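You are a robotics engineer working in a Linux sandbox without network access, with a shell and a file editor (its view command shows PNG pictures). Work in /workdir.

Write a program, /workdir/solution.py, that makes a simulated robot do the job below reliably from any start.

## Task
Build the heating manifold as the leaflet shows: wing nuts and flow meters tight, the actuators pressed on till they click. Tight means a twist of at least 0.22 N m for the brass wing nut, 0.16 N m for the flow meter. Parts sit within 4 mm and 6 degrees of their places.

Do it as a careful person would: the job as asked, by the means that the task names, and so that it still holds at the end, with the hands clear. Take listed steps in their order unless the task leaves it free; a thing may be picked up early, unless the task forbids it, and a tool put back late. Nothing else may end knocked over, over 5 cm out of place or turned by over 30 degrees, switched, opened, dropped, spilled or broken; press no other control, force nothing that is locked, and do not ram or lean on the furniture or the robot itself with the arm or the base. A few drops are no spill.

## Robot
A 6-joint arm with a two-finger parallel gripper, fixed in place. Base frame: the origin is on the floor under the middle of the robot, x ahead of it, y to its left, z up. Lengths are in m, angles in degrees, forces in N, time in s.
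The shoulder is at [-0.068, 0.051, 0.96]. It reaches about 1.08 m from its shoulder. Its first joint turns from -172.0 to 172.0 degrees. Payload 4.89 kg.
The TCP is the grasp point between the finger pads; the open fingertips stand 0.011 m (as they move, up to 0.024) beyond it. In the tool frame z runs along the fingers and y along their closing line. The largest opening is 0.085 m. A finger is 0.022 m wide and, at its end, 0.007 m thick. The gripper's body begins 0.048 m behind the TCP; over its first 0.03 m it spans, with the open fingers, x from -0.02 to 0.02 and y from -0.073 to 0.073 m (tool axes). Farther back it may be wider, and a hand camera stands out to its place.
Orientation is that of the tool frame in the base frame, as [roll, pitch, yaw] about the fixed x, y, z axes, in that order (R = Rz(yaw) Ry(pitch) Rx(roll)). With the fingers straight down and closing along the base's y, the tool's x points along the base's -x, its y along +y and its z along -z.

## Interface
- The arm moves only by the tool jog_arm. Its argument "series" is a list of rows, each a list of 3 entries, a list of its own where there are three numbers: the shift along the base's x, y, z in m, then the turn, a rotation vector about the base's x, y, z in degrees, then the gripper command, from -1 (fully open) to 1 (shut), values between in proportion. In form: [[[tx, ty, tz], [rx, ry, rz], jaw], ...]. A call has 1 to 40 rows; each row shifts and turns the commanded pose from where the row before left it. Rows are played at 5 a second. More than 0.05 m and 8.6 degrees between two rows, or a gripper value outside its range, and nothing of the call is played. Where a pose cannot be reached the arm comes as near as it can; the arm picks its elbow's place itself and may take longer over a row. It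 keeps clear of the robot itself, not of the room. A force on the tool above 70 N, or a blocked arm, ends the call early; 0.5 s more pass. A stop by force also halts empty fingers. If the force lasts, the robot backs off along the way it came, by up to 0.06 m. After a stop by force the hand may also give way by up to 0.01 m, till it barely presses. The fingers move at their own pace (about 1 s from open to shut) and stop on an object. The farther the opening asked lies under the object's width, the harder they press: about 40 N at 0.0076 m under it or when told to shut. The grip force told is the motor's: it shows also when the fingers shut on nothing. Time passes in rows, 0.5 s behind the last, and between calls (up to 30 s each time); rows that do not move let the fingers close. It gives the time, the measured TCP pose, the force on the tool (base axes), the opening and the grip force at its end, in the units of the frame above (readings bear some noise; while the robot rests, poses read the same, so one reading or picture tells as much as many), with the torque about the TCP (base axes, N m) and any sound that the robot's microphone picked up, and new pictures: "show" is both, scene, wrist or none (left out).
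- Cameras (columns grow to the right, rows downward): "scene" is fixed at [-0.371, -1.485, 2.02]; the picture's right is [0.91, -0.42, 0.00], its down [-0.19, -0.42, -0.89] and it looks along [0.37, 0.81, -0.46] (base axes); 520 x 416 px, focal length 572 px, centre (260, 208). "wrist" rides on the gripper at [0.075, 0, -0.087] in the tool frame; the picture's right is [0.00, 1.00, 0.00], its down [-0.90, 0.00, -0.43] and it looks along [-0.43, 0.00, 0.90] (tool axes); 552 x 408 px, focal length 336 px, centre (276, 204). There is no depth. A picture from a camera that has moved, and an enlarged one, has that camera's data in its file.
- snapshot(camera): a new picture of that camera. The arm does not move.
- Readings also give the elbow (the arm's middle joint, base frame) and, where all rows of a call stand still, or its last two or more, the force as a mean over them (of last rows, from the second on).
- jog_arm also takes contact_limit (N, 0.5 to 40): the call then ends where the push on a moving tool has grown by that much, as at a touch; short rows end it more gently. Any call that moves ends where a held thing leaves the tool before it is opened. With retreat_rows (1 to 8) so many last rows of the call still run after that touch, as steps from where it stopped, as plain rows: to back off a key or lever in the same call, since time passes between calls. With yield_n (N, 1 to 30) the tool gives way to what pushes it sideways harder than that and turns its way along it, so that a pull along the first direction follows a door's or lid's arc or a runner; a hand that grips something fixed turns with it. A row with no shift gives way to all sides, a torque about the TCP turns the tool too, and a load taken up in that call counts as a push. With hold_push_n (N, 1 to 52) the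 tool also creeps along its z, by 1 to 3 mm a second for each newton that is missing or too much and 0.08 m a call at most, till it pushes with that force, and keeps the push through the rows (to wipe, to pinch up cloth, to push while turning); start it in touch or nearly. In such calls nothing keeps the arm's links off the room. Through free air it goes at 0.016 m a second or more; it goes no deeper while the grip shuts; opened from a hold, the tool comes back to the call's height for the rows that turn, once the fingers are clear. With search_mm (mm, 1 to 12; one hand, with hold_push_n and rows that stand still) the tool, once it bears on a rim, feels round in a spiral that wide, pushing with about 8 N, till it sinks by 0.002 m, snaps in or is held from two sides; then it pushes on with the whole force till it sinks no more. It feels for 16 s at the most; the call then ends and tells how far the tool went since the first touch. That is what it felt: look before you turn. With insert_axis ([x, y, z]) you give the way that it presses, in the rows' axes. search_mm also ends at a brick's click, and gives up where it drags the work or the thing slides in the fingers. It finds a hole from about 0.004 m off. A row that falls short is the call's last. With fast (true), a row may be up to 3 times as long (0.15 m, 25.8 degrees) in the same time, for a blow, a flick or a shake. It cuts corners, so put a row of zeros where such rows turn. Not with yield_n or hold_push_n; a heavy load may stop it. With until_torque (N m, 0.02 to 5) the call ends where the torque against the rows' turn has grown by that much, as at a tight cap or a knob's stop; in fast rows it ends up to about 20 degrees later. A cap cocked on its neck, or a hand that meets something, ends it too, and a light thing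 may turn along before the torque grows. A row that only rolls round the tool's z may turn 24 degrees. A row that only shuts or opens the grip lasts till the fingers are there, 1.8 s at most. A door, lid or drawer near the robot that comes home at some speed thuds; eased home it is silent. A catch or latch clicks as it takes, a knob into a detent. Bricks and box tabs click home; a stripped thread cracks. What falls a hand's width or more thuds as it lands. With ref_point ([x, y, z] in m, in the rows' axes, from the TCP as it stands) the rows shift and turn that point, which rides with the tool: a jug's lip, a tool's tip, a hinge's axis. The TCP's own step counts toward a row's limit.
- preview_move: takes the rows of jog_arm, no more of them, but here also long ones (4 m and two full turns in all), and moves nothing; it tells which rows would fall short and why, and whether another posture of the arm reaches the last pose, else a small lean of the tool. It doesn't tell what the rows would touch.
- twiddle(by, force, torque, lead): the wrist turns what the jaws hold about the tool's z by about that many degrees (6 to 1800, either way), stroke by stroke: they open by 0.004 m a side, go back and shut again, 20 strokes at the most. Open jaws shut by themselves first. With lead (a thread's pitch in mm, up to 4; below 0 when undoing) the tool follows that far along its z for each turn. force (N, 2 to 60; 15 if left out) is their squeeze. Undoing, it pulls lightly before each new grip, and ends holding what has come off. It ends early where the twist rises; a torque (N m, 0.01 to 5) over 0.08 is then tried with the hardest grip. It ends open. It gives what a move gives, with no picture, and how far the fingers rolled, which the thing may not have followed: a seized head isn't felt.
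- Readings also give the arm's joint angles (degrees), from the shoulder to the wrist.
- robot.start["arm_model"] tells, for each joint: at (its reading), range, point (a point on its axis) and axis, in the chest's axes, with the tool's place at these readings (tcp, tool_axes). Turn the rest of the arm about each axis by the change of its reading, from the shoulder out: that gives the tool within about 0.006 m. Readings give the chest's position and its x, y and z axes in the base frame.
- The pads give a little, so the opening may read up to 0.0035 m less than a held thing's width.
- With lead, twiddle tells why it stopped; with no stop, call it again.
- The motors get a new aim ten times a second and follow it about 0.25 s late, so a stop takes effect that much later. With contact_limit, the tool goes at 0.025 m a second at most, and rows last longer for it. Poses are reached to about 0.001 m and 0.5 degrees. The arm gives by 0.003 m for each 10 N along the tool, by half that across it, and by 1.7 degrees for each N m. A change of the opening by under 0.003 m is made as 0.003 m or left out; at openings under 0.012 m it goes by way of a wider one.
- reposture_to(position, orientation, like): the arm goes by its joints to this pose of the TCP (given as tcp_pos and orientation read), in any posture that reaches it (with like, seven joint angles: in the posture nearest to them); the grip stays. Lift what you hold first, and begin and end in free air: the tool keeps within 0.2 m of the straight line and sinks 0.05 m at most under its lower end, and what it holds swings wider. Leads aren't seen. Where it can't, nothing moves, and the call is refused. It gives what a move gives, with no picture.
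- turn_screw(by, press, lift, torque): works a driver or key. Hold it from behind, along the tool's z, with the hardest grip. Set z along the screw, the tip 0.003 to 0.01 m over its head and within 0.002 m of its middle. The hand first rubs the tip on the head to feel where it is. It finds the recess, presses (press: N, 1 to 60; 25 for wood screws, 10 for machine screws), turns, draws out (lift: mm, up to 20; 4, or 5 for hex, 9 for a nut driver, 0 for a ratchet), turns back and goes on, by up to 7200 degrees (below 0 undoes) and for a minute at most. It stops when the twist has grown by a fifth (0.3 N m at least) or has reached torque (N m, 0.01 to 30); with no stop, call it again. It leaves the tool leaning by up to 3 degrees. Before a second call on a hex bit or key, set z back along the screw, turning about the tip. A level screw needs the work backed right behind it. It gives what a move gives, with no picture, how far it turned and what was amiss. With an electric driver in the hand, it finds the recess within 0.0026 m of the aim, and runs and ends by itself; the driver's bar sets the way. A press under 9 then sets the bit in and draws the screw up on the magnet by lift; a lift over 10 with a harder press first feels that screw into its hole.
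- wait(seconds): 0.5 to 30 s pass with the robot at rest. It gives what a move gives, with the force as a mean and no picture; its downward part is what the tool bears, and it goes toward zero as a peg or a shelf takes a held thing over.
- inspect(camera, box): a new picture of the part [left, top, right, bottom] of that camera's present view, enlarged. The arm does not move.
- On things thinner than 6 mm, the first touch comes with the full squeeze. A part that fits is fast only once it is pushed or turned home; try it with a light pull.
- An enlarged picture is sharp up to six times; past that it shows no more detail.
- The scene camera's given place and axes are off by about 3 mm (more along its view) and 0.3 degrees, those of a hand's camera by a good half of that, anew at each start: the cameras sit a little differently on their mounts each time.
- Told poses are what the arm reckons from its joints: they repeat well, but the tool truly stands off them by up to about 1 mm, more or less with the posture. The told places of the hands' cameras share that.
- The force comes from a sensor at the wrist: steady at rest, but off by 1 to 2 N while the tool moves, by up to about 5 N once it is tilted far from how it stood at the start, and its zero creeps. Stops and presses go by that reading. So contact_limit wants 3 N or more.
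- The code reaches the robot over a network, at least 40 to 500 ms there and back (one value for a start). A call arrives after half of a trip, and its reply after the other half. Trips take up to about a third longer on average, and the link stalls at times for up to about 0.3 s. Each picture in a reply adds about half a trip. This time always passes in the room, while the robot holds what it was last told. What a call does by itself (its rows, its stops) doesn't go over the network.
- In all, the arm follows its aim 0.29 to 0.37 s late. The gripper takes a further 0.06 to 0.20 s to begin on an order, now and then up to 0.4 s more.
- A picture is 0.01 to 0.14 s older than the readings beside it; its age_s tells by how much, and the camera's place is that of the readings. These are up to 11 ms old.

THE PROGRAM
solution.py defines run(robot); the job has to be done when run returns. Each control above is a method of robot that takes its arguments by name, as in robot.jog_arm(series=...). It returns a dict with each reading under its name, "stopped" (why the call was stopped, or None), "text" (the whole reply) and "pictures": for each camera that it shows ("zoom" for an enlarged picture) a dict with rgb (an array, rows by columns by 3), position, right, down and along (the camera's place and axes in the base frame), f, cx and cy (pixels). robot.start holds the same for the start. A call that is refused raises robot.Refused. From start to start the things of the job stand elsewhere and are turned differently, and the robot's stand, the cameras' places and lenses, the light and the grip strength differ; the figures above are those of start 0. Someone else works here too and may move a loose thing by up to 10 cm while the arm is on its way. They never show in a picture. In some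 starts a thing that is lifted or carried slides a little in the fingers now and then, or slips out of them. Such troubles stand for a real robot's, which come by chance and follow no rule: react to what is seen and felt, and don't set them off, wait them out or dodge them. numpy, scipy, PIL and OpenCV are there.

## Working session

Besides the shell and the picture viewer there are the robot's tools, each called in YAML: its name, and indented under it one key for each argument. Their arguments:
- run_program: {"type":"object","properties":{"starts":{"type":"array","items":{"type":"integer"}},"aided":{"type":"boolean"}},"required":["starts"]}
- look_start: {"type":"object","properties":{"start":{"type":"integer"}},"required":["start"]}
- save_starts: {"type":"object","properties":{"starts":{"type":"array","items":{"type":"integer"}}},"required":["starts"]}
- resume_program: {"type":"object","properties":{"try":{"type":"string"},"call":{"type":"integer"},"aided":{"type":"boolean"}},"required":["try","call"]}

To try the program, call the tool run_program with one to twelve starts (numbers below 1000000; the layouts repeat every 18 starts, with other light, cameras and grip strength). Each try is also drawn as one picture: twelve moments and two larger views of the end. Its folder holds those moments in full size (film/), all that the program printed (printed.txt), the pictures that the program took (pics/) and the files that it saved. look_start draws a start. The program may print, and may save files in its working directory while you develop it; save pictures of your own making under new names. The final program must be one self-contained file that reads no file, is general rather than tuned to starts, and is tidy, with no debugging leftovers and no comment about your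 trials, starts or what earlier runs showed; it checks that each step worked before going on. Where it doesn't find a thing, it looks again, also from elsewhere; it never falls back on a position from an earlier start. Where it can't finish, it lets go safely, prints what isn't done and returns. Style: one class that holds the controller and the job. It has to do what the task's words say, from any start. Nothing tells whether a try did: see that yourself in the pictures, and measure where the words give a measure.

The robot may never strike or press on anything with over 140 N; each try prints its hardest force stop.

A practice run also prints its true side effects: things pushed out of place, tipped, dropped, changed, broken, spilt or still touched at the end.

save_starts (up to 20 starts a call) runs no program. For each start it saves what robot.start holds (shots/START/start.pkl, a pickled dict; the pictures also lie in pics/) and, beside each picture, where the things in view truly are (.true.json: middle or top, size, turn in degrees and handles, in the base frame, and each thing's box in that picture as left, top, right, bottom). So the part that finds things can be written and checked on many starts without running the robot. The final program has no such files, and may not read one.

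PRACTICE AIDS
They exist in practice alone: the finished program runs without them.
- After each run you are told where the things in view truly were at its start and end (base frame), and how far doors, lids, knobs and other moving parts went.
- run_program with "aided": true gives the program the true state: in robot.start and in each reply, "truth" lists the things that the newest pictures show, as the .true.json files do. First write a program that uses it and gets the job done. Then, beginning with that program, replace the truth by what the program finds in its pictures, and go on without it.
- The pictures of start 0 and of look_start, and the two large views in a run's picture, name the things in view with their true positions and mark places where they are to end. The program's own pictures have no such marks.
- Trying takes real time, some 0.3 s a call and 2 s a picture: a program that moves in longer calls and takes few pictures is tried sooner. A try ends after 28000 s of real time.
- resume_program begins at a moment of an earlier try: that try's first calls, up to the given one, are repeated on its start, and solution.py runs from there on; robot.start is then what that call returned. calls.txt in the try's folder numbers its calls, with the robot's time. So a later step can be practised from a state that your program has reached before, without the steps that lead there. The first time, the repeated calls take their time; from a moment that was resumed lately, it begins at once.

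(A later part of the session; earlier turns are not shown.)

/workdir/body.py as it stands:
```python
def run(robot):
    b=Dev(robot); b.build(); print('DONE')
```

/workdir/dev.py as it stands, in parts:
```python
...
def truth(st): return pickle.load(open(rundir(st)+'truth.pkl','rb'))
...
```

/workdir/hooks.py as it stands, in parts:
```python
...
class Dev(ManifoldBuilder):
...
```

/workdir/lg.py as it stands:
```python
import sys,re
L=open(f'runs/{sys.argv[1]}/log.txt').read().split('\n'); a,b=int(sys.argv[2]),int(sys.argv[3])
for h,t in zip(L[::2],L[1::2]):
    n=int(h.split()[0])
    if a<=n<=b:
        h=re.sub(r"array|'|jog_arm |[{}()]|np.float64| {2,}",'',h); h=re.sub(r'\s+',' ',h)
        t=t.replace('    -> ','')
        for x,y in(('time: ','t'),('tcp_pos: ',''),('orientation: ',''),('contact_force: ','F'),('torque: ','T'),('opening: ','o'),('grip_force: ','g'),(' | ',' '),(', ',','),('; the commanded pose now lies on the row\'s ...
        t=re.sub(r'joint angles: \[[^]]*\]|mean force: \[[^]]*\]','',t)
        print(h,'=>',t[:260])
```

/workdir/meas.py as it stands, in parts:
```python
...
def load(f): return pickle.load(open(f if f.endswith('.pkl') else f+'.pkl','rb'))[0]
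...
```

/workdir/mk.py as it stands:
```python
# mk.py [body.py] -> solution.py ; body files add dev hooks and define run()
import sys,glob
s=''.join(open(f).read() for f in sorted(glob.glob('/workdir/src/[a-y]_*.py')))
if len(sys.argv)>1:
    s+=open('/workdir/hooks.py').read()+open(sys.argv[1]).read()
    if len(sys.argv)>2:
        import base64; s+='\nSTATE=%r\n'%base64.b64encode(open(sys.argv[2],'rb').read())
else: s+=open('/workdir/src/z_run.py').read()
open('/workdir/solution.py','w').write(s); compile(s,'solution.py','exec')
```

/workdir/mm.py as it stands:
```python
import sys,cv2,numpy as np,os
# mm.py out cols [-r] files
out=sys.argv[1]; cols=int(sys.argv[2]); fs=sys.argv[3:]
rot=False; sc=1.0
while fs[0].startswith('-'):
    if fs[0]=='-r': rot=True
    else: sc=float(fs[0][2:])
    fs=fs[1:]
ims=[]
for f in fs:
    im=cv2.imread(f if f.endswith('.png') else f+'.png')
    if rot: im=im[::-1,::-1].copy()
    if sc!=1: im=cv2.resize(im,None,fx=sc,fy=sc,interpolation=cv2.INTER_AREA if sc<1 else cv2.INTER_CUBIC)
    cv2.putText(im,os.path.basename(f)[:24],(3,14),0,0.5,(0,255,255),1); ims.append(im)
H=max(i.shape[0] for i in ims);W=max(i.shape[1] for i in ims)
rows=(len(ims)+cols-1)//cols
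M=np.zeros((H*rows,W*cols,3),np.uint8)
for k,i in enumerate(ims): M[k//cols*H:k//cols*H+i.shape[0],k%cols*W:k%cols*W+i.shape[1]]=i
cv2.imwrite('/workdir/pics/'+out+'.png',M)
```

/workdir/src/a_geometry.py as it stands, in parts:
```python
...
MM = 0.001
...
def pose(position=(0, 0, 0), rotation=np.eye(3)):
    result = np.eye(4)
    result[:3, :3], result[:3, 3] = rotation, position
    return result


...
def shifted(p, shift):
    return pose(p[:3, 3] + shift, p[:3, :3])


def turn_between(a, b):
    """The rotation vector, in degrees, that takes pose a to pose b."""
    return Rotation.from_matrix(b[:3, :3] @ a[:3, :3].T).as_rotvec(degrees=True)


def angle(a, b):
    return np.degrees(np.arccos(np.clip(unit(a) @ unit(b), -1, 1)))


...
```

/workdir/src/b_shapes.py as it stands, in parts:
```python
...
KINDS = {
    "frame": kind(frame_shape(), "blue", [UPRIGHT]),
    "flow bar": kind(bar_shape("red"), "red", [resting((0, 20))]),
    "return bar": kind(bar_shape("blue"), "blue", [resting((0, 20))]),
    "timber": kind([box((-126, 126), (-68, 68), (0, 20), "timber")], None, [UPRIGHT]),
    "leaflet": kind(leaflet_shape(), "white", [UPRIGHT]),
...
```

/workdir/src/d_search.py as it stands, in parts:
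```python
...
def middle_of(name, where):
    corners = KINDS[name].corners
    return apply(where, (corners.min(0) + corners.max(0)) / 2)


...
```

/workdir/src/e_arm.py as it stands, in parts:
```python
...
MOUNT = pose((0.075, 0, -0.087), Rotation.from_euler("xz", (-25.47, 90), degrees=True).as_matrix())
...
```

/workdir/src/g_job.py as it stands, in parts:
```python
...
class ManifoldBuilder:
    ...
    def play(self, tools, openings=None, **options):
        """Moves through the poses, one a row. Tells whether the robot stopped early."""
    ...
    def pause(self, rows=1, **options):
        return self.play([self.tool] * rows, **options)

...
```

run_program:
  starts: [0,1,9,13]

```text
start 0: the program crashed; ended at 207 s after 85 calls; force stops 0; side effects: none; picture: runs/019_start0/film.png
truly, at the start (base frame, m): manifold frame middle [0.552, 0.66, 0.785], turned -51.0 degrees; flow bar middle [0.401, 0.459, 0.78], turned -46.0 degrees; return bar middle [0.457, 0.514, 0.78], turned -46.0 degrees; bar clamp middle [0.593, 0.342, 0.75], turned 133.0 degrees; bar clamp middle [0.644, 0.246, 0.75], turned -145.0 degrees; lock ring middle [0.424, 0.863, 0.747], turned 125.0 degrees; lock ring middle [0.215, 0.605, 0.747], turned 64.0 degrees; lock ring middle [0.256, 0.643, 0.747], turned -46.0 degrees; brass wing nut middle [0.712, 0.296, 0.748], turned 146.0 degrees; flow meter middle [0.284, 0.737, 0.752], turned -113.0 degrees; valve actuator middle [0.703, 0.443, 0.761], turned -110.0 degrees; flow meter middle [0.188, 0.711, 0.752], turned 168.0 degrees; valve actuator middle [0.77, 0.334, 0.761], turned 71.0 degrees; valve actuator middle [0.861, 0.29, 0.761], turned 128.0 degrees; valve actuator middle [0.886, 0.453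, 0.761], turned 37.0 degrees; timber rest middle [0.44, 0.474, 0.75], turned -46.0 degrees
truly, at the end (base frame, m): manifold frame middle [0.552, 0.66, 0.785], turned -51.0 degrees; flow bar middle [0.577, 0.701, 0.794], turned -51.0 degrees; return bar middle [0.506, 0.646, 0.794], turned -51.0 degrees; bar clamp middle [0.593, 0.342, 0.75], turned 133.0 degrees; bar clamp middle [0.467, 0.764, 0.809], turned 129.0 degrees; lock ring middle [0.166, 0.901, 0.747], turned 111.0 degrees; lock ring middle [0.424, 0.863, 0.747], turned 125.0 degrees; lock ring middle [0.215, 0.605, 0.747], turned 64.0 degrees; lock ring middle [0.256, 0.643, 0.747], turned -46.0 degrees; brass wing nut middle [0.712, 0.296, 0.748], turned 146.0 degrees; flow meter middle [0.284, 0.737, 0.752], turned -113.0 degrees; valve actuator middle [0.703, 0.443, 0.761], turned -110.0 degrees; flow meter middle [0.188, 0.711, 0.752], turned 168.0 degrees; valve actuator middle [0.77, 0.334, 0.761], turned 71.0 degrees; flow meter middle [0.492, 0.947, 0.752], turned 60.0 degrees; valve actuator middle [0.861, 0.29, 0.761], turned 128.0 degrees
70 t165 TROUBLE no clamp can be taken
75 t178 TROUBLE no clamp can be taken
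80 t192 TROUBLE no clamp can be taken
85 t206 TROUBLE no clamp can be taken
Traceback (most recent call last):
  File "solution.py", line 1514, in run
    b=Dev(robot); b.build(); print('DONE')
                  ~~~~~~~^^
  File "solution.py", line 1473, in build
    self.persist(self.install, name, index)
    ~~~~~~~~~~~~^^^^^^^^^^^^^^^^^^^^^^^^^^^
  File "solution.py", line 1451, in persist
    action(*arguments)
    ~~~~~~^^^^^^^^^^^^
  File "solution.py", line 1409, in install
    thing, move, final = self.plan(name, index)
                         ~~~~~~~~~^^^^^^^^^^^^^
  File "solution.py", line 1193, in plan
    raise Trouble(f"no {name} can be taken")
<run_path>.Trouble: no clamp can be taken

start 1: the program crashed; ended at 171 s after 80 calls; force stops 0; side effects: mf clamp0 is still touched; picture: runs/019_start1/film.png
truly, at the start (base frame, m): manifold frame middle [0.589, 0.505, 0.785], turned -44.0 degrees; flow bar middle [0.427, 0.361, 0.78], turned -45.0 degrees; return bar middle [0.482, 0.416, 0.78], turned -45.0 degrees; bar clamp middle [0.981, 0.418, 0.75], turned 48.0 degrees; bar clamp middle [0.596, 0.132, 0.75], turned -135.0 degrees; lock ring middle [0.401, 0.884, 0.747], turned -110.0 degrees; lock ring middle [0.499, 0.75, 0.747], turned -92.0 degrees; lock ring middle [0.319, 0.632, 0.747], turned 65.0 degrees; lock ring middle [0.242, 0.627, 0.747], turned 178.0 degrees; brass wing nut middle [0.703, 0.156, 0.748], turned 64.0 degrees; brass wing nut middle [0.769, 0.508, 0.748], turned -23.0 degrees; flow meter middle [0.426, 0.787, 0.752], turned -83.0 degrees; valve actuator middle [0.629, 0.206, 0.761], turned -117.0 degrees; flow meter middle [0.277, 0.545, 0.752], turned 1.0 degrees; valve actuator middle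 [0.743, 0.327, 0.761], turned 44.0 degrees; flow meter middle [0.183, 0.68, 0.752], turned 49.0 degrees
truly, at the end (base frame, m): manifold frame middle [0.589, 0.505, 0.785], turned -44.0 degrees; flow bar middle [0.609, 0.548, 0.794], turned -44.0 degrees; return bar middle [0.545, 0.485, 0.794], turned -44.0 degrees; bar clamp middle [0.685, 0.412, 0.851], turned -44.0 degrees; bar clamp middle [0.493, 0.6, 0.809], turned 136.0 degrees; lock ring middle [0.401, 0.884, 0.747], turned -110.0 degrees; lock ring middle [0.499, 0.75, 0.747], turned -92.0 degrees; lock ring middle [0.319, 0.632, 0.747], turned 65.0 degrees; lock ring middle [0.242, 0.627, 0.747], turned 178.0 degrees; brass wing nut middle [0.703, 0.156, 0.748], turned 64.0 degrees; brass wing nut middle [0.769, 0.508, 0.748], turned -23.0 degrees; flow meter middle [0.426, 0.787, 0.752], turned -83.0 degrees; valve actuator middle [0.629, 0.206, 0.761], turned -117.0 degrees; flow meter middle [0.277, 0.545, 0.752], turned 1.0 degrees; valve actuator middle [0.743, 0.327, 0.761], turned 44.0 degrees; flow meter middle [0.183, 0.68, 0.752], turned 49.0 degrees
79 t170 TROUBLE the clamp did not go into its seat
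Traceback (most recent call last):
  File "solution.py", line 1451, in persist
    action(*arguments)
    ~~~~~~^^^^^^^^^^^^
  File "solution.py", line 1413, in install
    self.insert(move.goal, index)
    ~~~~~~~~~~~^^^^^^^^^^^^^^^^^^
  File "solution.py", line 1279, in insert
    raise Trouble(f"the {thing.name} did not go into its seat")
<run_path>.Trouble: the clamp did not go into its seat

During handling of the above exception, another exception occurred:

Traceback (most recent call last):
  File "solution.py", line 1514, in run
    b=Dev(robot); b.build(); print('DONE')
                  ~~~~~~~^^
  File "solution.py", line 1473, in build
    self.persist(self.install, name, index)
    ~~~~~~~~~~~~^^^^^^^^^^^^^^^^^^^^^^^^^^^
  File "solution.py", line 1460, in persist
    self.free_hand()
    ~~~~~~~~~~~~~~^^
  File "solution.py", line 1429, in free_hand
    self.put_down(self.held.pose)
    ~~~~~~~~~~~~~^^^^^^^^^^^^^^^^
  File "solution.py", line 1264, in put_down
    height = self.lower(goal, 0)
  File "solution.py", line 1245, in lower
    self.travel(shifted(goal, Z * (rim + 22 * MM)) @ inverse(self.inside))
    ~~~~~~~~~~~^^^^^^^^^^^^^^^^^^^^^^^^^^^^^^^^^^^^^^^^^^^^^^^^^^^^^^^^^^^
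  File "solution.py", line 988, in travel
    raise Trouble("there is no clear way")
<run_path>.Trouble: there is no clear way

start 9: the program crashed; ended at 355 s after 150 calls; force stops 0; side effects: none; picture: runs/019_start9/film.png
truly, at the start (base frame, m): manifold frame middle [0.521, 0.588, 0.785], turned -49.0 degrees; flow bar middle [0.353, 0.433, 0.78], turned -45.0 degrees; return bar middle [0.408, 0.489, 0.78], turned -45.0 degrees; bar clamp middle [0.702, 0.295, 0.75], turned 1.0 degrees; bar clamp middle [0.534, 0.261, 0.75], turned -74.0 degrees; lock ring middle [0.197, 0.608, 0.747], turned 59.0 degrees; lock ring middle [0.129, 0.618, 0.747], turned 40.0 degrees; lock ring middle [0.093, 0.706, 0.747], turned -154.0 degrees; lock ring middle [0.394, 0.831, 0.747], turned -46.0 degrees; brass wing nut middle [0.759, 0.203, 0.748], turned 0.0 degrees; brass wing nut middle [0.877, 0.532, 0.748], turned -157.0 degrees; valve actuator middle [0.698, 0.093, 0.761], turned -129.0 degrees; flow meter middle [0.295, 0.679, 0.752], turned -163.0 degrees; valve actuator middle [0.764, 0.576, 0.761], turned 111.0 degrees; flow meter middle [0.19, 0.714, 0.752], turned 22.0 degrees; valve actuator middle [0.616, 0.357, 0.761], turned 133.0 degrees
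truly, at the end (base frame, m): manifold frame middle [0.519, 0.589, 0.785], turned -48.0 degrees; flow bar middle [0.541, 0.631, 0.794], turned -48.0 degrees; return bar middle [0.474, 0.572, 0.794], turned -48.0 degrees; bar clamp middle [0.43, 0.69, 0.809], turned -49.0 degrees; bar clamp middle [0.608, 0.487, 0.809], turned 132.0 degrees; lock ring middle [0.197, 0.608, 0.747], turned 59.0 degrees; lock ring middle [0.129, 0.618, 0.747], turned 40.0 degrees; lock ring middle [0.093, 0.706, 0.747], turned -154.0 degrees; lock ring middle [0.394, 0.831, 0.747], turned -46.0 degrees; brass wing nut middle [0.429, 0.69, 0.838], turned 31.0 degrees; brass wing nut middle [0.877, 0.532, 0.748], turned -157.0 degrees; valve actuator middle [0.698, 0.093, 0.761], turned -129.0 degrees; flow meter middle [0.295, 0.679, 0.752], turned -163.0 degrees; valve actuator middle [0.764, 0.576, 0.761], turned 111.0 degrees; flow meter middle [0.19, 0.714, 0.752], turned 22.0 degrees; flow meter middle [0.294, 0.773, 0.754], turned -113.0 degrees
117 t268 TROUBLE the fingers missed the nut
128 t300 TROUBLE the fingers missed the nut
139 t324 TROUBLE the fingers missed the nut
150 t354 TROUBLE the fingers missed the nut
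Traceback (most recent call last):
  File "solution.py", line 1514, in run
    b=Dev(robot); b.build(); print('DONE')
                  ~~~~~~~^^
  File "solution.py", line 1473, in build
    self.persist(self.install, name, index)
    ~~~~~~~~~~~~^^^^^^^^^^^^^^^^^^^^^^^^^^^
  File "solution.py", line 1451, in persist
    action(*arguments)
    ~~~~~~^^^^^^^^^^^^
  File "solution.py", line 1420, in install
    self.screw_in(thing)
    ~~~~~~~~~~~~~^^^^^^^
  File "solution.py", line 1355, in screw_in
    self.new_pinch(thing, 0)
    ~~~~~~~~~~~~~~^^^^^^^^^^
  File "solution.py", line 1332, in new_pinch
    raise Trouble(f"the fingers missed the {thing.name}")
<run_path>.Trouble: the fingers missed the nut

start 13: the program crashed; ended at 128 s after 45 calls; force stops 0; side effects: mf flow is still touched; picture: runs/019_start13/film.png
truly, at the start (base frame, m): manifold frame middle [0.456, 0.564, 0.785], turned 137.0 degrees; flow bar middle [0.323, 0.373, 0.78], turned -42.0 degrees; return bar middle [0.375, 0.431, 0.78], turned -42.0 degrees; bar clamp middle [0.639, 0.294, 0.75], turned -139.0 degrees; bar clamp middle [0.608, 0.206, 0.75], turned 34.0 degrees; brass wing nut middle [0.705, 0.117, 0.748], turned 90.0 degrees; brass wing nut middle [0.85, 0.302, 0.748], turned 109.0 degrees; valve actuator middle [0.756, 0.368, 0.761], turned -147.0 degrees; valve actuator middle [0.752, 0.223, 0.761], turned -92.0 degrees; valve actuator middle [0.815, 0.457, 0.761], turned -71.0 degrees; valve actuator middle [0.626, 0.404, 0.761], turned 19.0 degrees
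truly, at the end (base frame, m): manifold frame middle [0.456, 0.563, 0.785], turned 137.0 degrees; flow bar middle [0.323, 0.374, 0.78], turned -42.0 degrees; return bar middle [0.375, 0.431, 0.78], turned -42.0 degrees; bar clamp middle [0.639, 0.294, 0.75], turned -139.0 degrees; bar clamp middle [0.608, 0.206, 0.75], turned 34.0 degrees; valve actuator middle [0.756, 0.368, 0.761], turned -147.0 degrees; valve actuator middle [0.752, 0.223, 0.761], turned -92.0 degrees; valve actuator middle [0.815, 0.457, 0.761], turned -71.0 degrees; valve actuator middle [0.626, 0.404, 0.761], turned 19.0 degrees; timber rest middle [0.362, 0.391, 0.75], turned -42.0 degrees; meter holder middle [0.247, 0.799, 0.747], turned -45.0 degrees
40 t116 TROUBLE the flow bar did not go into its seat
Traceback (most recent call last):
  File "solution.py", line 1451, in persist
    action(*arguments)
    ~~~~~~^^^^^^^^^^^^
  File "solution.py", line 1413, in install
    self.insert(move.goal, index)
    ~~~~~~~~~~~^^^^^^^^^^^^^^^^^^
  File "solution.py", line 1279, in insert
    raise Trouble(f"the {thing.name} did not go into its seat")
<run_path>.Trouble: the flow bar did not go into its seat

During handling of the above exception, another exception occurred:

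Traceback (most recent call last):
  File "solution.py", line 1514, in run
    b=Dev(robot); b.build(); print('DONE')
                  ~~~~~~~^^
  File "solution.py", line 1473, in build
    self.persist(self.install, name, index)
    ~~~~~~~~~~~~^^^^^^^^^^^^^^^^^^^^^^^^^^^
  File "solution.py", line 1460, in persist
    self.free_hand()
    ~~~~~~~~~~~~~~^^
  File "solution.py", line 1429, in free_hand
    self.put_down(self.held.pose)
    ~~~~~~~~~~~~~^^^^^^^^^^^^^^^^
  File "solution.py", line 1267, in put_down
    raise Trouble(f"the {self.held.name} did not come down where it should")
<run_path>.Trouble: the flow bar did not come down where it should
```

```bash
cd /workdir && for s in 0 1 9 13; do echo == $s; cat runs/019_start$s/notes.txt | cut -c1-170 | head -50; done
```

```text
== 0
30 t61 stock return bar 0.78
30 t61 stock flow bar 0.76
30 t61 plan flow bar 0 flow bar final 0 0.00
32 t90 hover flow bar 0.61 [-0.7  0.3  0. ] 0.04
37 t102 inhand flow bar 0.45 [-0.7  0.2 -0.2] 0.24
41 t109 down flow bar 0.03
44 t113 seated flow bar 0.61 [0.6 0.2 0. ] -0.17
44 t113 plan return bar 0 return bar final 0 0.00
46 t117 hover return bar 0.65 [-0.5 -0.7  0. ] -0.25
51 t128 inhand return bar 0.42 [0.6 0.1 0.1] 0.05
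53 t132 down return bar -0.06
56 t136 seated return bar 0.62 [-0.   0.4  0. ] -0.13
56 t136 plan clamp 0 clamp final 0 0.00
58 t142 hover clamp 0.89 [ 0.4 -0.7  0. ] -0.07
63 t155 inhand clamp 0.52 [-0.6 -0.  -0.1] 0.40
67 t161 down clamp -0.81
70 t165 seated clamp 0.27 [ 0.7 -3.   0. ] 0.05
70 t165 TROUBLE no clamp can be taken
75 t178 stock ring 0.72
75 t178 stock ring 0.58
75 t178 stock ring 0.55
75 t178 stock meter 0.59
75 t178 stock meter 0.62
75 t178 stock meter 0.63
75 t178 stock meter 0.68
75 t178 TROUBLE no clamp can be taken
80 t192 stock ring 0.67
80 t192 stock ring 0.55
80 t192 stock ring 0.64
80 t192 stock ring 0.58
80 t192 stock meter 0.60
80 t192 stock meter 0.69
80 t192 stock meter 0.62
80 t192 TROUBLE no clamp can be taken
85 t206 stock ring 0.67
85 t206 stock ring 0.70
85 t206 stock ring 0.73
85 t206 stock meter 0.73
85 t206 stock meter 0.61
85 t206 stock meter 0.55
85 t206 TROUBLE no clamp can be taken
== 1
30 t59 stock return bar 0.86
30 t59 stock flow bar 0.88
30 t59 plan flow bar 0 flow bar final 0 0.00
32 t81 hover flow bar 0.60 [-0.8  0.5  0. ] -0.21
37 t91 inhand flow bar 0.30 [ 0.  -0.2 -0. ] 0.10
41 t96 down flow bar -0.05
44 t100 seated flow bar 0.54 [ 0.2 -0.   0. ] 0.26
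44 t100 plan return bar 0 return bar final 0 0.00
46 t104 hover return bar 0.66 [-0.  -0.2  0. ] -0.15
51 t113 inhand return bar 0.40 [ 0.3 -0.   0. ] 0.18
54 t118 down return bar -0.25
57 t122 seated return bar 0.70 [-0.2  0.1  0. ] 0.03
57 t122 plan clamp 0 clamp final 0 0.00
59 t127 hover clamp 0.54 [ 0.2 -0.8  0. ] -0.07
64 t138 inhand clamp 0.50 [-0.1 -0.1 -0. ] -0.03
66 t142 down clamp -1.24
69 t145 seated clamp 0.24 [-0.3 -0.8  0. ] 0.30
69 t145 plan clamp 1 clamp final 21 1.72
71 t150 hover clamp 0.73 [1.1 0.4 0. ] -0.14
76 t162 inhand clamp 0.32 [ 0.3 -0.7  0.1] -0.16
78 t164 down clamp 17.46
79 t170 search [ 1.1  0.4 10.2] : [-0.0003, -0.0003, 0.0] chest position: [0.0001, 0.0002, 0.9599] chest axes: [[1.0, -0.0
79 t170 TROUBLE the clamp did not go into its seat
== 9
30 t62 stock return bar 0.79
30 t62 stock flow bar 0.67
30 t62 plan flow bar 0 flow bar final 0 0.00
32 t87 hover flow bar 0.68 [-0.9  0.9  0. ] -0.24
37 t98 inhand flow bar 0.22 [ 0.1 -0.4  0. ] -0.03
41 t103 down flow bar 1.89
44 t107 seated flow bar 0.54 [ 0.4 -0.3  0. ] -0.20
44 t107 plan return bar 0 return bar final 0 0.00
46 t112 hover return bar 0.61 [-0.5 -0.2  0. ] -0.28
51 t122 inhand return bar 0.42 [ 0.4 -0.2  0. ] 0.12
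53 t126 down return bar -0.48
56 t129 seated return bar 0.60 [0.1 0.8 0. ] 0.13
56 t129 plan clamp 0 clamp final 0 0.00
58 t134 hover clamp 0.60 [ 2.  -0.6  0. ] 0.43
63 t147 inhand clamp 0.52 [ 0.4 -0.6  0.1] 0.22
65 t150 down clamp -1.34
68 t154 seated clamp 0.31 [-1.  -1.2  0. ] -0.87
68 t154 plan clamp 1 clamp final 0 0.00
70 t159 hover clamp 0.53 [-1.3 -0.7  0. ] 0.09
75 t173 inhand clamp 0.55 [ 0.3 -0.6  0. ] 0.75
79 t179 down clamp -1.10
82 t182 seated clamp 0.34 [0.3 2.4 0. ] -0.91
82 t182 plan nut 0 nut final 45 3.05
84 t192 hover nut 0.51 [ 0.1 -2.   0. ] 1.85
89 t205 inhand nut 0.42 [ 1.  -0.6  0.1] 0.20
92 t210 down nut 3.14
93 t227 search [-6.7  1.7  0. ] : [-0.0069, -0.0034, -0.0025] chest position: [-0.0, 0.0002, 0.9601] chest axes: [[1.0, 0.
96 t231 seated nut 0.19 [-1.4  1.1  0. ] -2.52
96 t231 window -160 160
98 t235 on top nut 0.61 [-6.5 -3.8  0. ] -1.90
snug 2 -0.03 stopped in row 3: the torque grew by the amount as | t 0.03 t 0.03 t 0.04 t 0.04 t 0.04 t 0.03 snug 28 -0.03 stopped in row 3: the torque grew by the amount 
122 t281 stock actuator 0.41
122 t281 stock ring 0.72
122 t281 stock ring 0.53
122 t281 stock ring 0.58
122 t281 stock meter 0.47
122 t281 stock meter 0.64
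122 t281 stock meter 0.47
122 t281 window -160 160
124 t287 on top nut 0.31 [-0.7  1.9  0. ] 18.46
128 t300 TROUBLE the fingers missed the nut
133 t308 stock ring 0.72
133 t308 stock ring 0.53
133 t308 stock ring 0.58
133 t308 stock meter 0.45
133 t308 stock meter 0.65
133 t308 stock meter 0.49
133 t308 window -160 160
135 t311 on top nut 0.25 [-0.   0.3  0. ] -22.52
139 t324 TROUBLE the fingers missed the nut
== 13
30 t59 stock return bar 0.84
30 t59 stock flow bar 0.78
30 t59 plan flow bar 0 flow bar final 0 0.00
32 t81 hover flow bar 0.61 [-1.4  0.6  0. ] -0.12
37 t95 inhand flow bar 0.23 [0.5 0.2 0.1] 0.15
39 t98 down flow bar 6.41
40 t116 search [-3.1  1.8  6.3] : [0.001, -0.004, -0.0004] chest position: [0.0, 0.0001, 0.9601] chest axes: [[1.0, 0.0, 0
40 t116 TROUBLE the flow bar did not go into its seat
43 t124 inhand flow bar 0.08 [ 0.4 -0.1  0.1] -0.00
45 t127 put flow bar 6.66
```

```bash
cd /workdir && python3 mm.py a 3 -s0.9 runs/019_start1/o076.png runs/019_start1/o069.png runs/019_start9/o089.png runs/019_start9/o096.png runs/019_start9/o098.png runs/019_start13/o037.png; python3 lg.py 019_start9 89 117 | cut -c1-330; python3 lg.py 019_start13 37 40
```

```text
89 show: wrist, rows: 1, d: [0., 0., 0.], r: [0., 0., 0.], jaw: 1.0 => t205.9 [0.4207,0.7029,0.8742] [179.7,-45.1,-48.8] F[-1.0,0.3,0.0]  T[-0.04,-0.1,0.06] o0.0384 g50.8  joints allow a turn about the tool's z of: [230.0,-110.0]
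90 contact_limit: 6, rows: 1, d: [ -0.94,0.94, -17.45], r: [ 0.28, -0.02,0.08], jaw: 1.0 => t207.7 [0.42,0.7042,0.8575] [-179.8,-44.7,-49.1] F[-1.0,0.3,-0.2] T[-0.04,-0.11,0.06] o0.0384 g50.9  joints allow a turn about the tool's z of: [230.0,-110.0]
91 contact_limit: 6, rows: 1, d: [-0.24, -0.36, -0.75], r: [-0.25, -0.02,0.02], jaw: 1.0 => t208.7 [0.4198,0.7042,0.8565] [179.6,-45.1,-48.7] F[-1.0,-0.1,-0.2] T[0.0,-0.11,0.08] o0.0384 g51.3  joints allow a turn about the tool's z of: [230.0,-110.0]
92 contact_limit: 4, rows: 1, d: [-0.04, -0.36, -9.75], r: [ 0.33, -0.07,0.05], jaw: 1.0 => t210.0 [0.4195,0.7041,0.8538] [179.8,-45.2,-48.8] F[-1.1,0.1,0.5] T[0.03,-0.09,0.05] o0.0388 g51.3  joints allow a turn about the tool's z of: [230.0,-110.0] stopped in row 1: TOUCH
93 hold_push_n: 10, search_mm: 4, insert_axis: [0, 0, -1], rows: 3, d: [0., 0., 0.], r: [0., 0., 0.], jaw: 1.0 => t227.6 [0.4127,0.701,0.8502] [179.8,-46.8,-47.2] F[6.7,11.1,-1.1]  T[-0.07,-0.02,0.27] o0.0388 g50.4  joints allow a turn about the tool's z of: [230.0,-110.0] the tool went since the first touch: [-0.0069,-0.0034,-0
94 rows: 1, d: [0., 0., 0.], r: [0., 0., 0.], jaw: -0.16 => t229.4 [0.4127,0.701,0.8502] [179.7,-46.8,-47.2] F[-0.9,0.0,0.0]  T[0.0,-0.09,0.05] o0.0496 g0.2  joints allow a turn about the tool's z of: [230.0,-110.0]
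95 rows: 2, d: [ 0.16,0.15, 60.], r: [0., 0., 0.], jaw: -0.16 => t230.6 [0.4107,0.6986,0.91] [179.7,-46.7,-47.6] F[-0.9,0.3,-0.4] T[-0.08,-0.12,0.03] o0.0496 g0.0  joints allow a turn about the tool's z of: [230.0,-110.0]
96 show: wrist, rows: 1, d: [0., 0., 0.], r: [0., 0., 0.], jaw: -0.16 => t231.6 [0.4108,0.6986,0.9101] [179.7,-46.8,-47.7] F[-0.8,-0.1,-0.8]  T[-0.09,-0.13,0.05] o0.0496 g0.1  joints allow a turn about the tool's z of: [230.0,-110.0]
97 rows: 8, d: [21.01, -7.73,4.43], r: [36.14, 29.66, -2.8 ], jaw: -0.16 => t234.3 [0.4318,0.6908,0.9157] [179.8,0.1,-49.1] F[-0.1,0.2,-0.3] T[-0.02,-0.03,-0.02] o0.0496 g0.1  joints allow a turn about the tool's z of: [250.0,-90.0]
98 show: wrist, rows: 1, d: [0., 0., 0.], r: [0., 0., 0.], jaw: -0.16 => t235.3 [0.4317,0.6908,0.9155] [179.8,0.1,-49.1] F[-0.1,0.2,-0.8]  T[-0.03,-0.01,-0.02] o0.0496 g0.1  joints allow a turn about the tool's z of: [250.0,-90.0]
99 contact_limit: 6, rows: 3, d: [ -3.14,-1.84, -60.97], r: [ 0.05, -0.22, -1.74], jaw: -0.16 => t238.6 [0.4284,0.6889,0.8535] [-179.9,-0.3,-50.6] F[-0.4,0.2,0.3] T[-0.04,-0.06,0.0] o0.0496 g0.0  joints allow a turn about the tool's z of: [250.0,-90.0]
100 rows: 5, d: [0.16, 0.06, 1.03], r: [ 0.17,0.27, -0.12], jaw: 1.0 => t241.7 [0.4265,0.6862,0.8553] [179.2,0.0,-50.6] F[-8.7,-9.7,2.2]  T[-0.26,0.21,-0.03] o0.0388 g49.3  joints allow a turn about the tool's z of: [250.0,-90.0]
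101 until_torque: 0.1, rows: 6, d: [ 2.06,2.76, -1.08], r: [0.51,-0.62, -97.42], jaw: 1.0 => t242.9 [0.4277,0.6878,0.8555] [179.6,-0.1,-52.8] F[1.9,2.6,-0.4] T[0.1,-0.11,-0.03] o0.0388 g49.4  joints allow a turn about the tool's z of: [250.0,-100.0] stopped in row 3: the torque grew by the amount asked
102 rows: 3, d: [ 0.86,1.16, -0.99], r: [ 0.32, -0.26, -4.02], jaw: 1.0 => t244.3 [0.4277,0.6878,0.8554] [179.6,-0.1,-56.1] F[-0.2,0.1,2.3] T[-0.05,0.04,0.03] o0.0388 g49.8  joints allow a turn about the tool's z of: [240.0,-100.0]
103 rows: 3, d: [ 0.86,1.16, -0.9 ], r: [ 0.31, -0.28, -4.02], jaw: 1.0 => t245.8 [0.4277,0.6878,0.8554] [179.6,0.1,-60.2] F[-4.6,-7.6,6.3] T[-0.13,0.0,0.03] o0.0388 g49.9  joints allow a turn about the tool's z of: [240.0,-100.0]
104 rows: 3, d: [ 0.86,1.16, -0.91], r: [ 0.11, -0.4 , -3.92], jaw: 1.0 => t247.2 [0.4276,0.6877,0.8554] [179.7,0.0,-63.9] F[-7.2,-10.9,8.3] T[-0.17,0.19,0.04] o0.0388 g49.9  joints allow a turn about the tool's z of: [230.0,-110.0]
105 rows: 3, d: [ 0.96,1.26, -0.93], r: [ 0.13, -0.27, -4.02], jaw: 1.0 => t248.8 [0.4274,0.6879,0.8553] [179.9,-0.6,-68.1] F[-9.9,-13.9,11.2] T[-0.27,0.42,0.04] o0.0388 g49.7  joints allow a turn about the tool's z of: [230.0,-110.0]
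106 rows: 3, d: [ 1.16,1.06, -0.84], r: [ 0.59,0.13, -4.22], jaw: 1.0 => t250.2 [0.4274,0.6877,0.8553] [179.9,0.2,-72.2] F[-13.6,-18.3,13.3] T[-0.31,0.22,0.04] o0.0388 g49.8  joints allow a turn about the tool's z of: [230.0,-120.0]
107 rows: 3, d: [ 1.16,1.26, -0.85], r: [-0.16, -0.16, -3.92], jaw: 1.0 => t251.6 [0.4279,0.6894,0.8546] [179.9,-0.1,-76.1] F[-15.4,-18.1,13.9] T[-0.24,0.24,0.03] o0.0388 g49.6  joints allow a turn about the tool's z of: [220.0,-120.0]
108 until_torque: 0.1, rows: 5, d: [ 0.66, -0.44, -0.38], r: [0.12,-0.07, -71.92], jaw: 1.0 => t252.8 [0.4281,0.6899,0.8546] [-180.0,-0.1,-78.5] F[-1.2,-0.2,3.9] T[-0.04,-0.1,-0.03] o0.0388 g49.6  joints allow a turn about the tool's z of: [220.0,-120.0] stopped in row 3: the torque grew by the amount asked
109 rows: 3, d: [ 0.46, -0.94, -0.17], r: [ 0.1 ,0.02, -4.12], jaw: 1.0 => t254.2 [0.428,0.6899,0.8545] [-179.9,0.0,-81.9] F[-2.3,2.7,2.9] T[0.01,-0.03,0.01] o0.0388 g49.6  joints allow a turn about the tool's z of: [220.0,-130.0]
110 rows: 3, d: [ 0.56, -0.94, -0.08], r: [-0.01,0.1 , -4.12], jaw: 1.0 => t255.6 [0.428,0.6898,0.8545] [-180.0,0.2,-86.0] F[-2.9,2.9,2.1] T[-0.03,-0.08,0.02] o0.0388 g49.3  joints allow a turn about the tool's z of: [210.0,-130.0]
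111 rows: 3, d: [ 0.56, -0.84, -0.1 ], r: [-0.2 , -0.01, -4.02], jaw: 1.0 => t257.0 [0.428,0.6898,0.8545] [-180.0,0.2,-90.1] F[-4.5,5.6,3.0] T[0.0,-0.05,0.01] o0.0388 g49.9  joints allow a turn about the tool's z of: [210.0,-130.0]
112 rows: 3, d: [ 0.56, -0.84, -0.11], r: [-0.2 ,0., -4.02], jaw: 1.0 => t258.4 [0.4279,0.6898,0.8545] [179.9,0.1,-94.1] F[-6.7,8.6,2.0] T[0.14,0.06,-0.01] o0.0388 g49.2  joints allow a turn about the tool's z of: [200.0,-140.0]
113 rows: 3, d: [ 0.66, -0.84, -0.12], r: [-0.11, -0.09, -4.02], jaw: 1.0 => t259.8 [0.428,0.6897,0.8544] [179.7,0.2,-98.2] F[-8.1,10.9,1.4] T[0.21,0.04,0.01] o0.0388 g50.2  joints allow a turn about the tool's z of: [200.0,-140.0]
114 rows: 3, d: [ 0.56, -0.74, -0.04], r: [-0.24, -0.27, -3.92], jaw: 1.0 => t261.2 [0.4279,0.6898,0.8544] [179.7,-0.1,-102.1] F[-8.4,11.0,2.8] T[0.13,0.15,0.04] o0.0388 g50.2  joints allow a turn about the tool's z of: [200.0,-150.0]
115 until_torque: 0.1, rows: 3, d: [ 0.66, -0.84, -0.18], r: [0.03,-0.31, -45.92], jaw: 1.0 => t263.1 [0.4276,0.6901,0.8543] [179.8,-0.3,-147.8] F[-10.3,13.1,2.3] T[0.26,0.03,0.04] o0.0388 g49.5  joints allow a turn about the tool's z of: [150.0,-190.0]
116 rows: 12, d: [ 0.96, -1.14, -0.08], r: [ -0.01,-0.36, 179.98], jaw: 1.0 => t267.0 [0.4289,0.69,0.8542] [-178.3,-0.1,31.8] F[-11.3,18.7,0.5]  T[0.33,0.16,-0.06] o0.0159 g50.6  joints allow a turn about the tool's z of: [330.0,-10.0]
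117 rows: 1, d: [0., 0., 0.], r: [0., 0., 0.], jaw: -0.16 => t268.8 [0.4292,0.6898,0.8544] [-178.3,-0.1,31.8] F[-0.2,0.2,-0.2]  T[-0.04,-0.03,-0.02] o0.0496 g0.0  joints allow a turn about the tool's z of: [330.0,-10.0]
37 show: wrist, rows: 1, d: [0., 0., 0.], r: [0., 0., 0.], jaw: 1.0 => t95.3 [0.4347,0.523,0.8429] [179.9,-0.2,137.2] F[0.5,0.6,-6.5]  T[-0.08,0.07,0.02] o0.036 g43.8  joints allow a turn about the tool's z of: [90.0,-260.0]
38 contact_limit: 6, rows: 1, d: [0.19,-0.43, -17.42], r: [-0.37, -0.27,0.2 ], jaw: 1.0 => t96.8 [0.4349,0.5229,0.8257] [179.8,0.3,137.2] F[0.4,0.4,-6.1] T[-0.06,0.05,0.02] o0.036 g44.1  joints allow a turn about the tool's z of: [90.0,-260.0]
39 contact_limit: 8, rows: 1, d: [ -0.01,-0.33, -26.22], r: [-0.1 ,0.17,0.2 ], jaw: 1.0 => t98.6 [0.4351,0.5228,0.8099] [-179.9,0.3,137.6] F[0.4,0.6,-4.7] T[-0.09,-0.02,0.03] o0.036 g43.8  joints allow a turn about the tool's z of: [90.0,-260.0] stopped in row 1: TOUCH
40 hold_push_n: 10, search_mm: 4, insert_axis: [0, 0, -1], rows: 3, d: [0., 0., 0.], r: [0., 0., 0.], jaw: 1.0 => t116.0 [0.4359,0.5189,0.8097] [179.6,0.0,137.4] F[0.2,3.1,3.2]  T[-0.01,0.08,0.7] o0.036 g43.5  joints allow a turn about the tool's z of: [90.0,-260.0] the tool went since the first touch: [0.001,-0.004,-0.0004]
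```

View /workdir/pics/a.png

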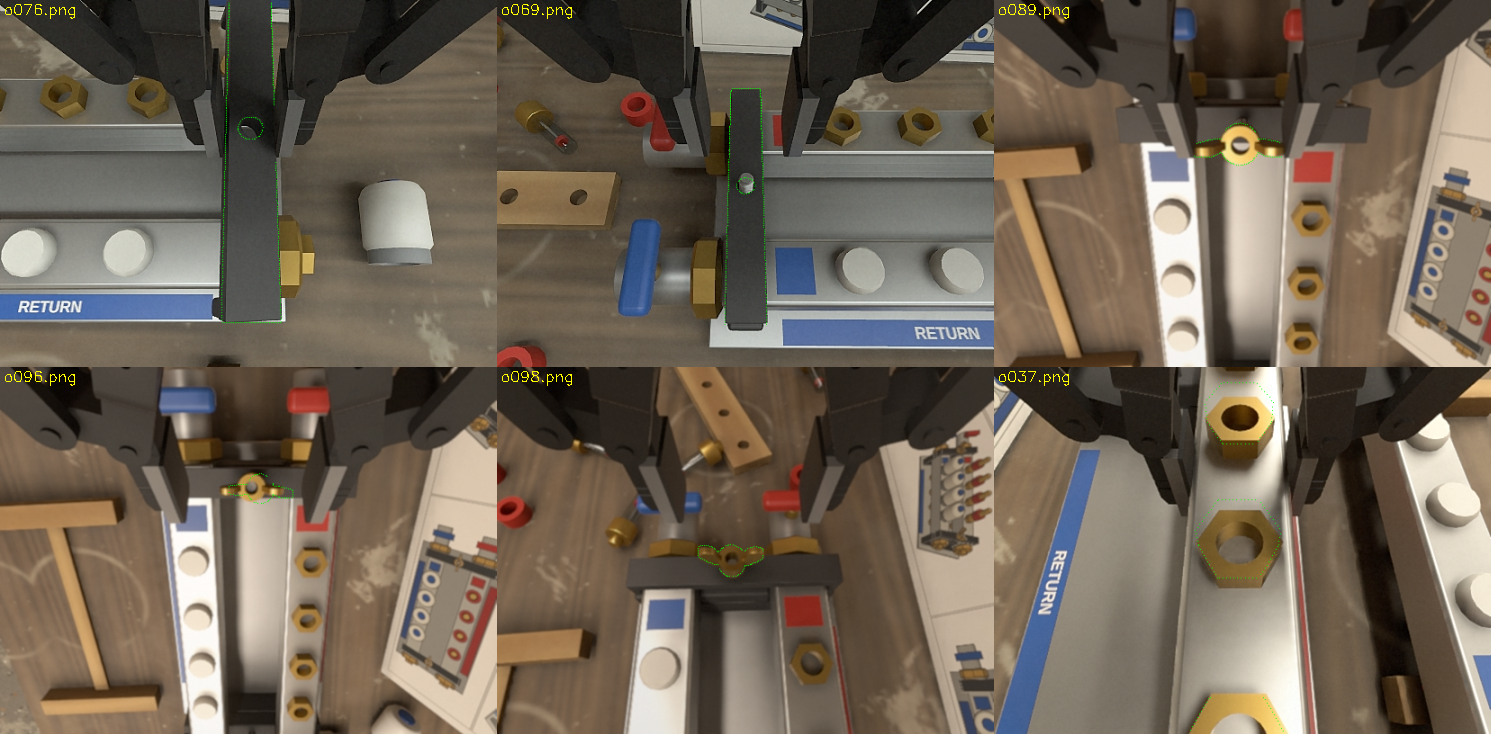

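```bash
cd /workdir && for f in runs/01[0-9]_start*/log.txt; do grep -A1 "search_mm" $f | grep -- '->' | sed -e 's/.*contact_force: \([^|]*\)|.*joint angles[^|]*|/\1/' -e 's/joints allow[^|]*|//' | cut -c1-330 | sed "s|^|$(echo $f | cut -c6-15) |"; done; python3 lg.py 019_start1 71 79 | cut -c1-250;  python3 lg.py 011_start0 120 140 | cut -c1-200 | grep -B3 -A2 search
```

```text
012_start0 [-0.7, -1.7, 1.4]   the tool went since the first touch: [0.0001, 0.0015, -0.0024] | stopped in row 3: it sank and bears again, or is held from two sides; the commanded pose is now the measured one
015_start0 [-1.8, -1.3, 0.2]   the tool went since the first touch: [-0.0001, 0.0, -0.0001] | stopped in row 3: it sank and bears again, or is held from two sides; the commanded pose is now the measured one
018_start0 [2.3, -1.9, 3.0]   the tool went since the first touch: [0.0, 0.0016, 0.0002] | stopped in row 3: it sank and bears again, or is held from two sides; the commanded pose is now the measured one
019_start1 [0.8, -0.3, 0.7]   the tool went since the first touch: [-0.0003, -0.0003, 0.0] | stopped in row 3: it sank and bears again, or is held from two sides; the commanded pose is now the measured one
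019_start1 [0.2, 3.1, 3.2]   the tool went since the first touch: [0.001, -0.004, -0.0004]
019_start9 [6.7, 11.1, -1.1]   the tool went since the first touch: [-0.0069, -0.0034, -0.0025]
71 show: wrist, rows: 1, d: [0., 0., 0.], r: [0., 0., 0.], jaw: 0.28 => t150.7 [0.9611,0.3989,0.8298] [-159.6,-7.0,-44.8] F[0.3,0.4,0.5]  T[-0.04,0.07,0.02] o0.0304 g0.1  joints allow a turn about the tool's z of: [290.0,-50.0]
72 contact_limit: 6, rows: 3, d: [ 14.55,15.88, -56.47], r: [-0.2 ,0.14,0.01], jaw: 0.28 => t153.9 [0.9751,0.4144,0.7733] [-159.7,-7.0,-44.8] F[0.0,0.2,0.2] T[-0.02,0.01,0.03] o0.0304 g0.1  joints allow a turn about the tool's z of: [290.0,-50.0]
73 rows: 1, d: [0., 0., 0.], r: [0., 0., 0.], jaw: 1.0 => t155.2 [0.9751,0.4143,0.7733] [-159.6,-7.0,-44.8] F[0.0,0.1,1.2]  T[-0.05,0.01,0.0] o0.0216 g38.4  joints allow a turn about the tool's z of: [290.0,-50.0]
74 rows: 2, d: [-11.62, -12.81,46.91], r: [0., 0., 0.], jaw: 1.0 => t156.4 [0.9638,0.4024,0.8205] [-159.7,-7.0,-44.8] F[-0.5,0.2,-0.9] T[0.02,-0.08,-0.01] o0.0216 g38.0  joints allow a turn about the tool's z of: [290.0,-50.0]
75 rows: 19, d: [-276.62,9.91,55.08], r: [ -4.64,28.71, -89.32], jaw: 1.0 => t161.0 [0.6864,0.4121,0.8755] [179.9,-7.4,-134.3] F[0.0,0.1,-0.5] T[-0.02,-0.02,0.0] o0.0216 g38.0  joints allow a turn about the tool's z of: [190.0,-150.0]
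76 show: wrist, rows: 1, d: [0., 0., 0.], r: [0., 0., 0.], jaw: 1.0 => t162.0 [0.6864,0.412,0.8755] [179.9,-7.4,-134.2] F[-0.1,-0.3,-0.6]  T[0.03,-0.02,0.01] o0.0216 g37.7  joints allow a turn about the tool's z of: [190.0,-150.0]
77 contact_limit: 6, rows: 1, d: [0.62,1.09, -17.86], r: [-0.23,0.08, -0.15], jaw: 1.0 => t163.5 [0.6874,0.413,0.8575] [179.9,-7.4,-134.2] F[0.3,-0.1,-0.3] T[0.02,0.03,0.01] o0.0216 g38.1  joints allow a turn about the tool's z of: [190.0,-150.0]
78 contact_limit: 4, rows: 1, d: [ -0.38,0.09, -26.56], r: [-0.23,0.08, -0.15], jaw: 1.0 => t164.7 [0.6883,0.4127,0.8524] [-179.9,-7.6,-134.7] F[2.1,-1.9,-1.8] T[-0.05,-0.08,0.01] o0.0216 g37.7  joints allow a turn about the tool's z of: [190.0,-150.
79 hold_push_n: 10, search_mm: 4, insert_axis: [0, 0, -1], rows: 3, d: [0., 0., 0.], r: [0., 0., 0.], jaw: 1.0 => t170.2 [0.6877,0.4124,0.8452] [-179.7,-6.9,-134.7] F[0.8,-0.3,0.7]  T[-0.01,0.05,0.0] o0.0216 g37.7  joints allow a turn about the tool'
```

```bash
cd /workdir && export OMP_NUM_THREADS=1 OPENBLAS_NUM_THREADS=1 && cat > sst.py <<'E'
# sst.py RUN [stateN] : list things in a saved state against the layout's truth
from dev import *
import re
NAMES={'manifold frame':'frame','flow bar':'flow bar','return bar':'return bar','bar clamp':'clamp','lock ring':'ring','brass wing nut':'nut','flow meter':'meter','valve actuator':'actuator','meter holder':'holder','leaflet':'leaflet'}
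for run in sys.argv[1:]:
    run,_,n=run.partition(':')
    f=f'runs/{run}/state{int(n):03d}.pkl' if n else sorted(glob.glob(f'runs/{run}/state*.pkl'))[0]
    S=pickle.load(open(f,'rb')); st=int(run.split('start')[1])%18; T=truth(st); out=[]
    for t in S['things']:
        c=middle_of(t.name,t.pose); d=min([np.hypot(*(np.array(q['centre'])-c)[:2])*1e3 for q in T if NAMES.get(q['name'])==t.name],default=999)
        tilt=round(angle(t.pose[:3,2],Z))
        out.append(t.name[:3]+('%.0f'%d if d<20 else '(%.3f,%.3f)'%tuple(c[:2]))+('^%d'%tilt if tilt!=round(angle(KINDS[t.name].rests[0][:3,2],Z)) else '')+('#%d'%t.seat if t.seat is not None else ''))
    print(run,len(out),' '.join(out),'mount',(S['mount']-MOUNT)[:3,3]*1e3,turn_between(MOUNT,S['mount']).round(2))
E
python3 sst.py 019_start0 019_start1 019_start9 019_start13; python3 lg.py 019_start13 32 37 | cut -c1-210;python3 lg.py 019_start0 32 37 | cut -c1-210
```

```text
019_start0 23 fra0 ret1 flo0 lea(0.755,0.813) tim(0.441,0.474) car(1.125,0.489) hol(0.319,0.871) act1 act1 act0 act1 rin0 rin0 rin0 rin1 nut0 met1 met1 nut1 met(0.207,0.977) met1 cla1 cla(0.608,1.166) mount [ 1.0018  0.0877 -3.172 ] [-0.08 -0.11  0.08]
019_start1 23 fra0 ret1 flo1 lea(0.800,0.686) tim(0.467,0.376) car(1.160,0.382) hol(0.354,0.764) act1 act(0.740,0.064) act0 act1 rin1 rin0 rin0 rin0 met0 met0 nut1 met(0.449,0.950) met0 nut0 cla0 cla0 mount [-2.3898  0.2732  3.1444] [-0.03 -0.    0.12]
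019_start9 22 fra1 ret0 flo0 lea(0.629,0.843) tim(0.393,0.449) hol(0.242,0.857) act1 act(0.722,0.492) act1 act1 rin2 rin1 rin1 rin1 nut1 met2 nut3 met2 met(0.292,0.773) met1 cla3 cla1 mount [-1.3906 -1.6492 -1.7791] [-0.04  0.02  0.12]
019_start13 22 fra0 ret1 flo1 lea(0.671,0.710) tim(0.362,0.391) hol2 act0 act0 act1 act0 rin0 rin1 rin1 rin0 met0 nut0 met0 nut1 met1 met1 cla0 cla1 mount [ 1.5882 -1.0653  0.1557] [-0.17  0.13  0.03]
32 show: wrist, rows: 1, d: [0., 0., 0.], r: [0., 0., 0.], jaw: -0.11 => t81.6 [0.3274,0.3692,0.8494] [-180.0,0.1,-42.2] F[0.1,0.5,0.5]  T[-0.07,0.03,0.01] o0.0473 g0.1  joints allow a turn about the tool's z o
33 contact_limit: 6, rows: 3, d: [ -1.55,1.21, -60.4 ], r: [-0.07, -0.07, -0.05], jaw: -0.11 => t84.8 [0.3261,0.3706,0.7888] [-180.0,0.1,-42.2] F[0.0,0.4,0.2] T[-0.06,0.01,0.02] o0.0473 g0.0  joints allow a tur
34 rows: 1, d: [0., 0., 0.], r: [0., 0., 0.], jaw: 1.0 => t86.3 [0.326,0.3705,0.7888] [-180.0,0.1,-42.2] F[0.1,0.5,0.0]  T[-0.14,-0.13,0.06] o0.036 g43.8  joints allow a turn about the tool's z of: [270.0,-70.0
35 rows: 2, d: [ 0.,0., 50.], r: [0., 0., 0.], jaw: 1.0 => t87.4 [0.3261,0.3707,0.8386] [-180.0,0.1,-42.2] F[0.2,0.4,-6.7] T[-0.07,0.02,0.01] o0.036 g43.3  joints allow a turn about the tool's z of: [270.0,-70.
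36 rows: 30, d: [108.62, 152.33,4.79], r: [-0.14,-0.16, -180.44], jaw: 1.0 => t94.4 [0.4347,0.523,0.843] [179.9,-0.2,137.3] F[0.4,0.3,-6.5] T[-0.02,0.05,0.01] o0.036 g43.8  joints allow a turn about the tool's 
37 show: wrist, rows: 1, d: [0., 0., 0.], r: [0., 0., 0.], jaw: 1.0 => t95.3 [0.4347,0.523,0.8429] [179.9,-0.2,137.2] F[0.5,0.6,-6.5]  T[-0.08,0.07,0.02] o0.036 g43.8  joints allow a turn about the tool's z of:
32 show: wrist, rows: 1, d: [0., 0., 0.], r: [0., 0., 0.], jaw: -0.11 => t90.3 [0.4041,0.4556,0.8495] [-179.8,0.2,-45.7] F[-0.6,-0.5,0.6]  T[0.06,-0.09,0.01] o0.0473 g0.1  joints allow a turn about the tool's z
33 contact_limit: 6, rows: 3, d: [ -0.07,0.09, -60.5 ], r: [-0.28,0., -0.15], jaw: -0.11 => t93.8 [0.4045,0.4559,0.7885] [179.7,0.0,-45.7] F[-0.1,-0.5,0.1] T[0.09,-0.01,0.02] o0.0473 g0.1  joints allow a turn a
34 rows: 1, d: [0., 0., 0.], r: [0., 0., 0.], jaw: 1.0 => t96.0 [0.4044,0.4558,0.7887] [179.7,0.0,-45.7] F[-0.9,-0.7,1.2]  T[0.11,0.08,0.16] o0.036 g39.9  joints allow a turn about the tool's z of: [270.0,-80.0
35 rows: 2, d: [ 0.19,0.18, 50.], r: [0., 0., 0.], jaw: 1.0 => t97.3 [0.4039,0.4553,0.8386] [179.6,0.0,-45.7] F[-0.2,0.2,-6.6] T[-0.05,-0.03,0.01] o0.036 g39.5  joints allow a turn about the tool's z of: [270.0
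36 rows: 16, d: [175.25, 242.01,4.05], r: [ 0.27, -0.3 , -5.4 ], jaw: 1.0 => t101.5 [0.5802,0.6973,0.8425] [-179.7,-0.2,-51.5] F[-0.4,-0.4,-6.2] T[0.06,-0.07,0.03] o0.036 g40.3  joints allow a turn about the to
37 show: wrist, rows: 1, d: [0., 0., 0.], r: [0., 0., 0.], jaw: 1.0 => t102.6 [0.5801,0.6972,0.8425] [-179.7,-0.2,-51.5] F[-0.8,-0.4,-6.3]  T[0.05,-0.12,0.04] o0.036 g40.2  joints allow a turn about the tool's 
```

```bash
cd /workdir && cat > body2.py <<'E'
def run(robot):
    b=Dev(robot); b.opening=0.0; t0=b.tool
    def rep(tag):
        print(tag,((b.tool-t0)[:3,3]*1e3).round(1),np.array(b.reading['contact_force']),b.reading['opening'],(b.reading['stopped'] or '')[:30])
    b.pause(3); rep('still')
    for f in (3,6,10):
        b.pause(4,hold_push_n=f,insert_axis=[0,0,-1]); rep('push%d'%f)
    c=b.tool
    for d in (X,-X,Y,-Y):
        b.play([shifted(c,d*3*MM)],contact_limit=3); rep('probe')
        b.play([c]); rep('  back')
    for d in (X,-X,Y,-Y):
        b.play([shifted(c,d*2*MM)]); rep('plain')
        b.play([c]); rep('  back')
    b.play([shifted(c,Z*5*MM)]); rep('up'); c=b.tool
    for off in (1,2,3):
        b.play([shifted(c,X*off*MM)]*2); b.play([shifted(c,X*off*MM-Z*10*MM)],contact_limit=4); rep('off%d'%off)
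        b.pause(4,hold_push_n=6,insert_axis=[0,0,-1]); rep(' push')
        b.play([shifted(b.tool,Z*6*MM)])
E
python3 mk.py body2.py
```

```text
(no output)
```

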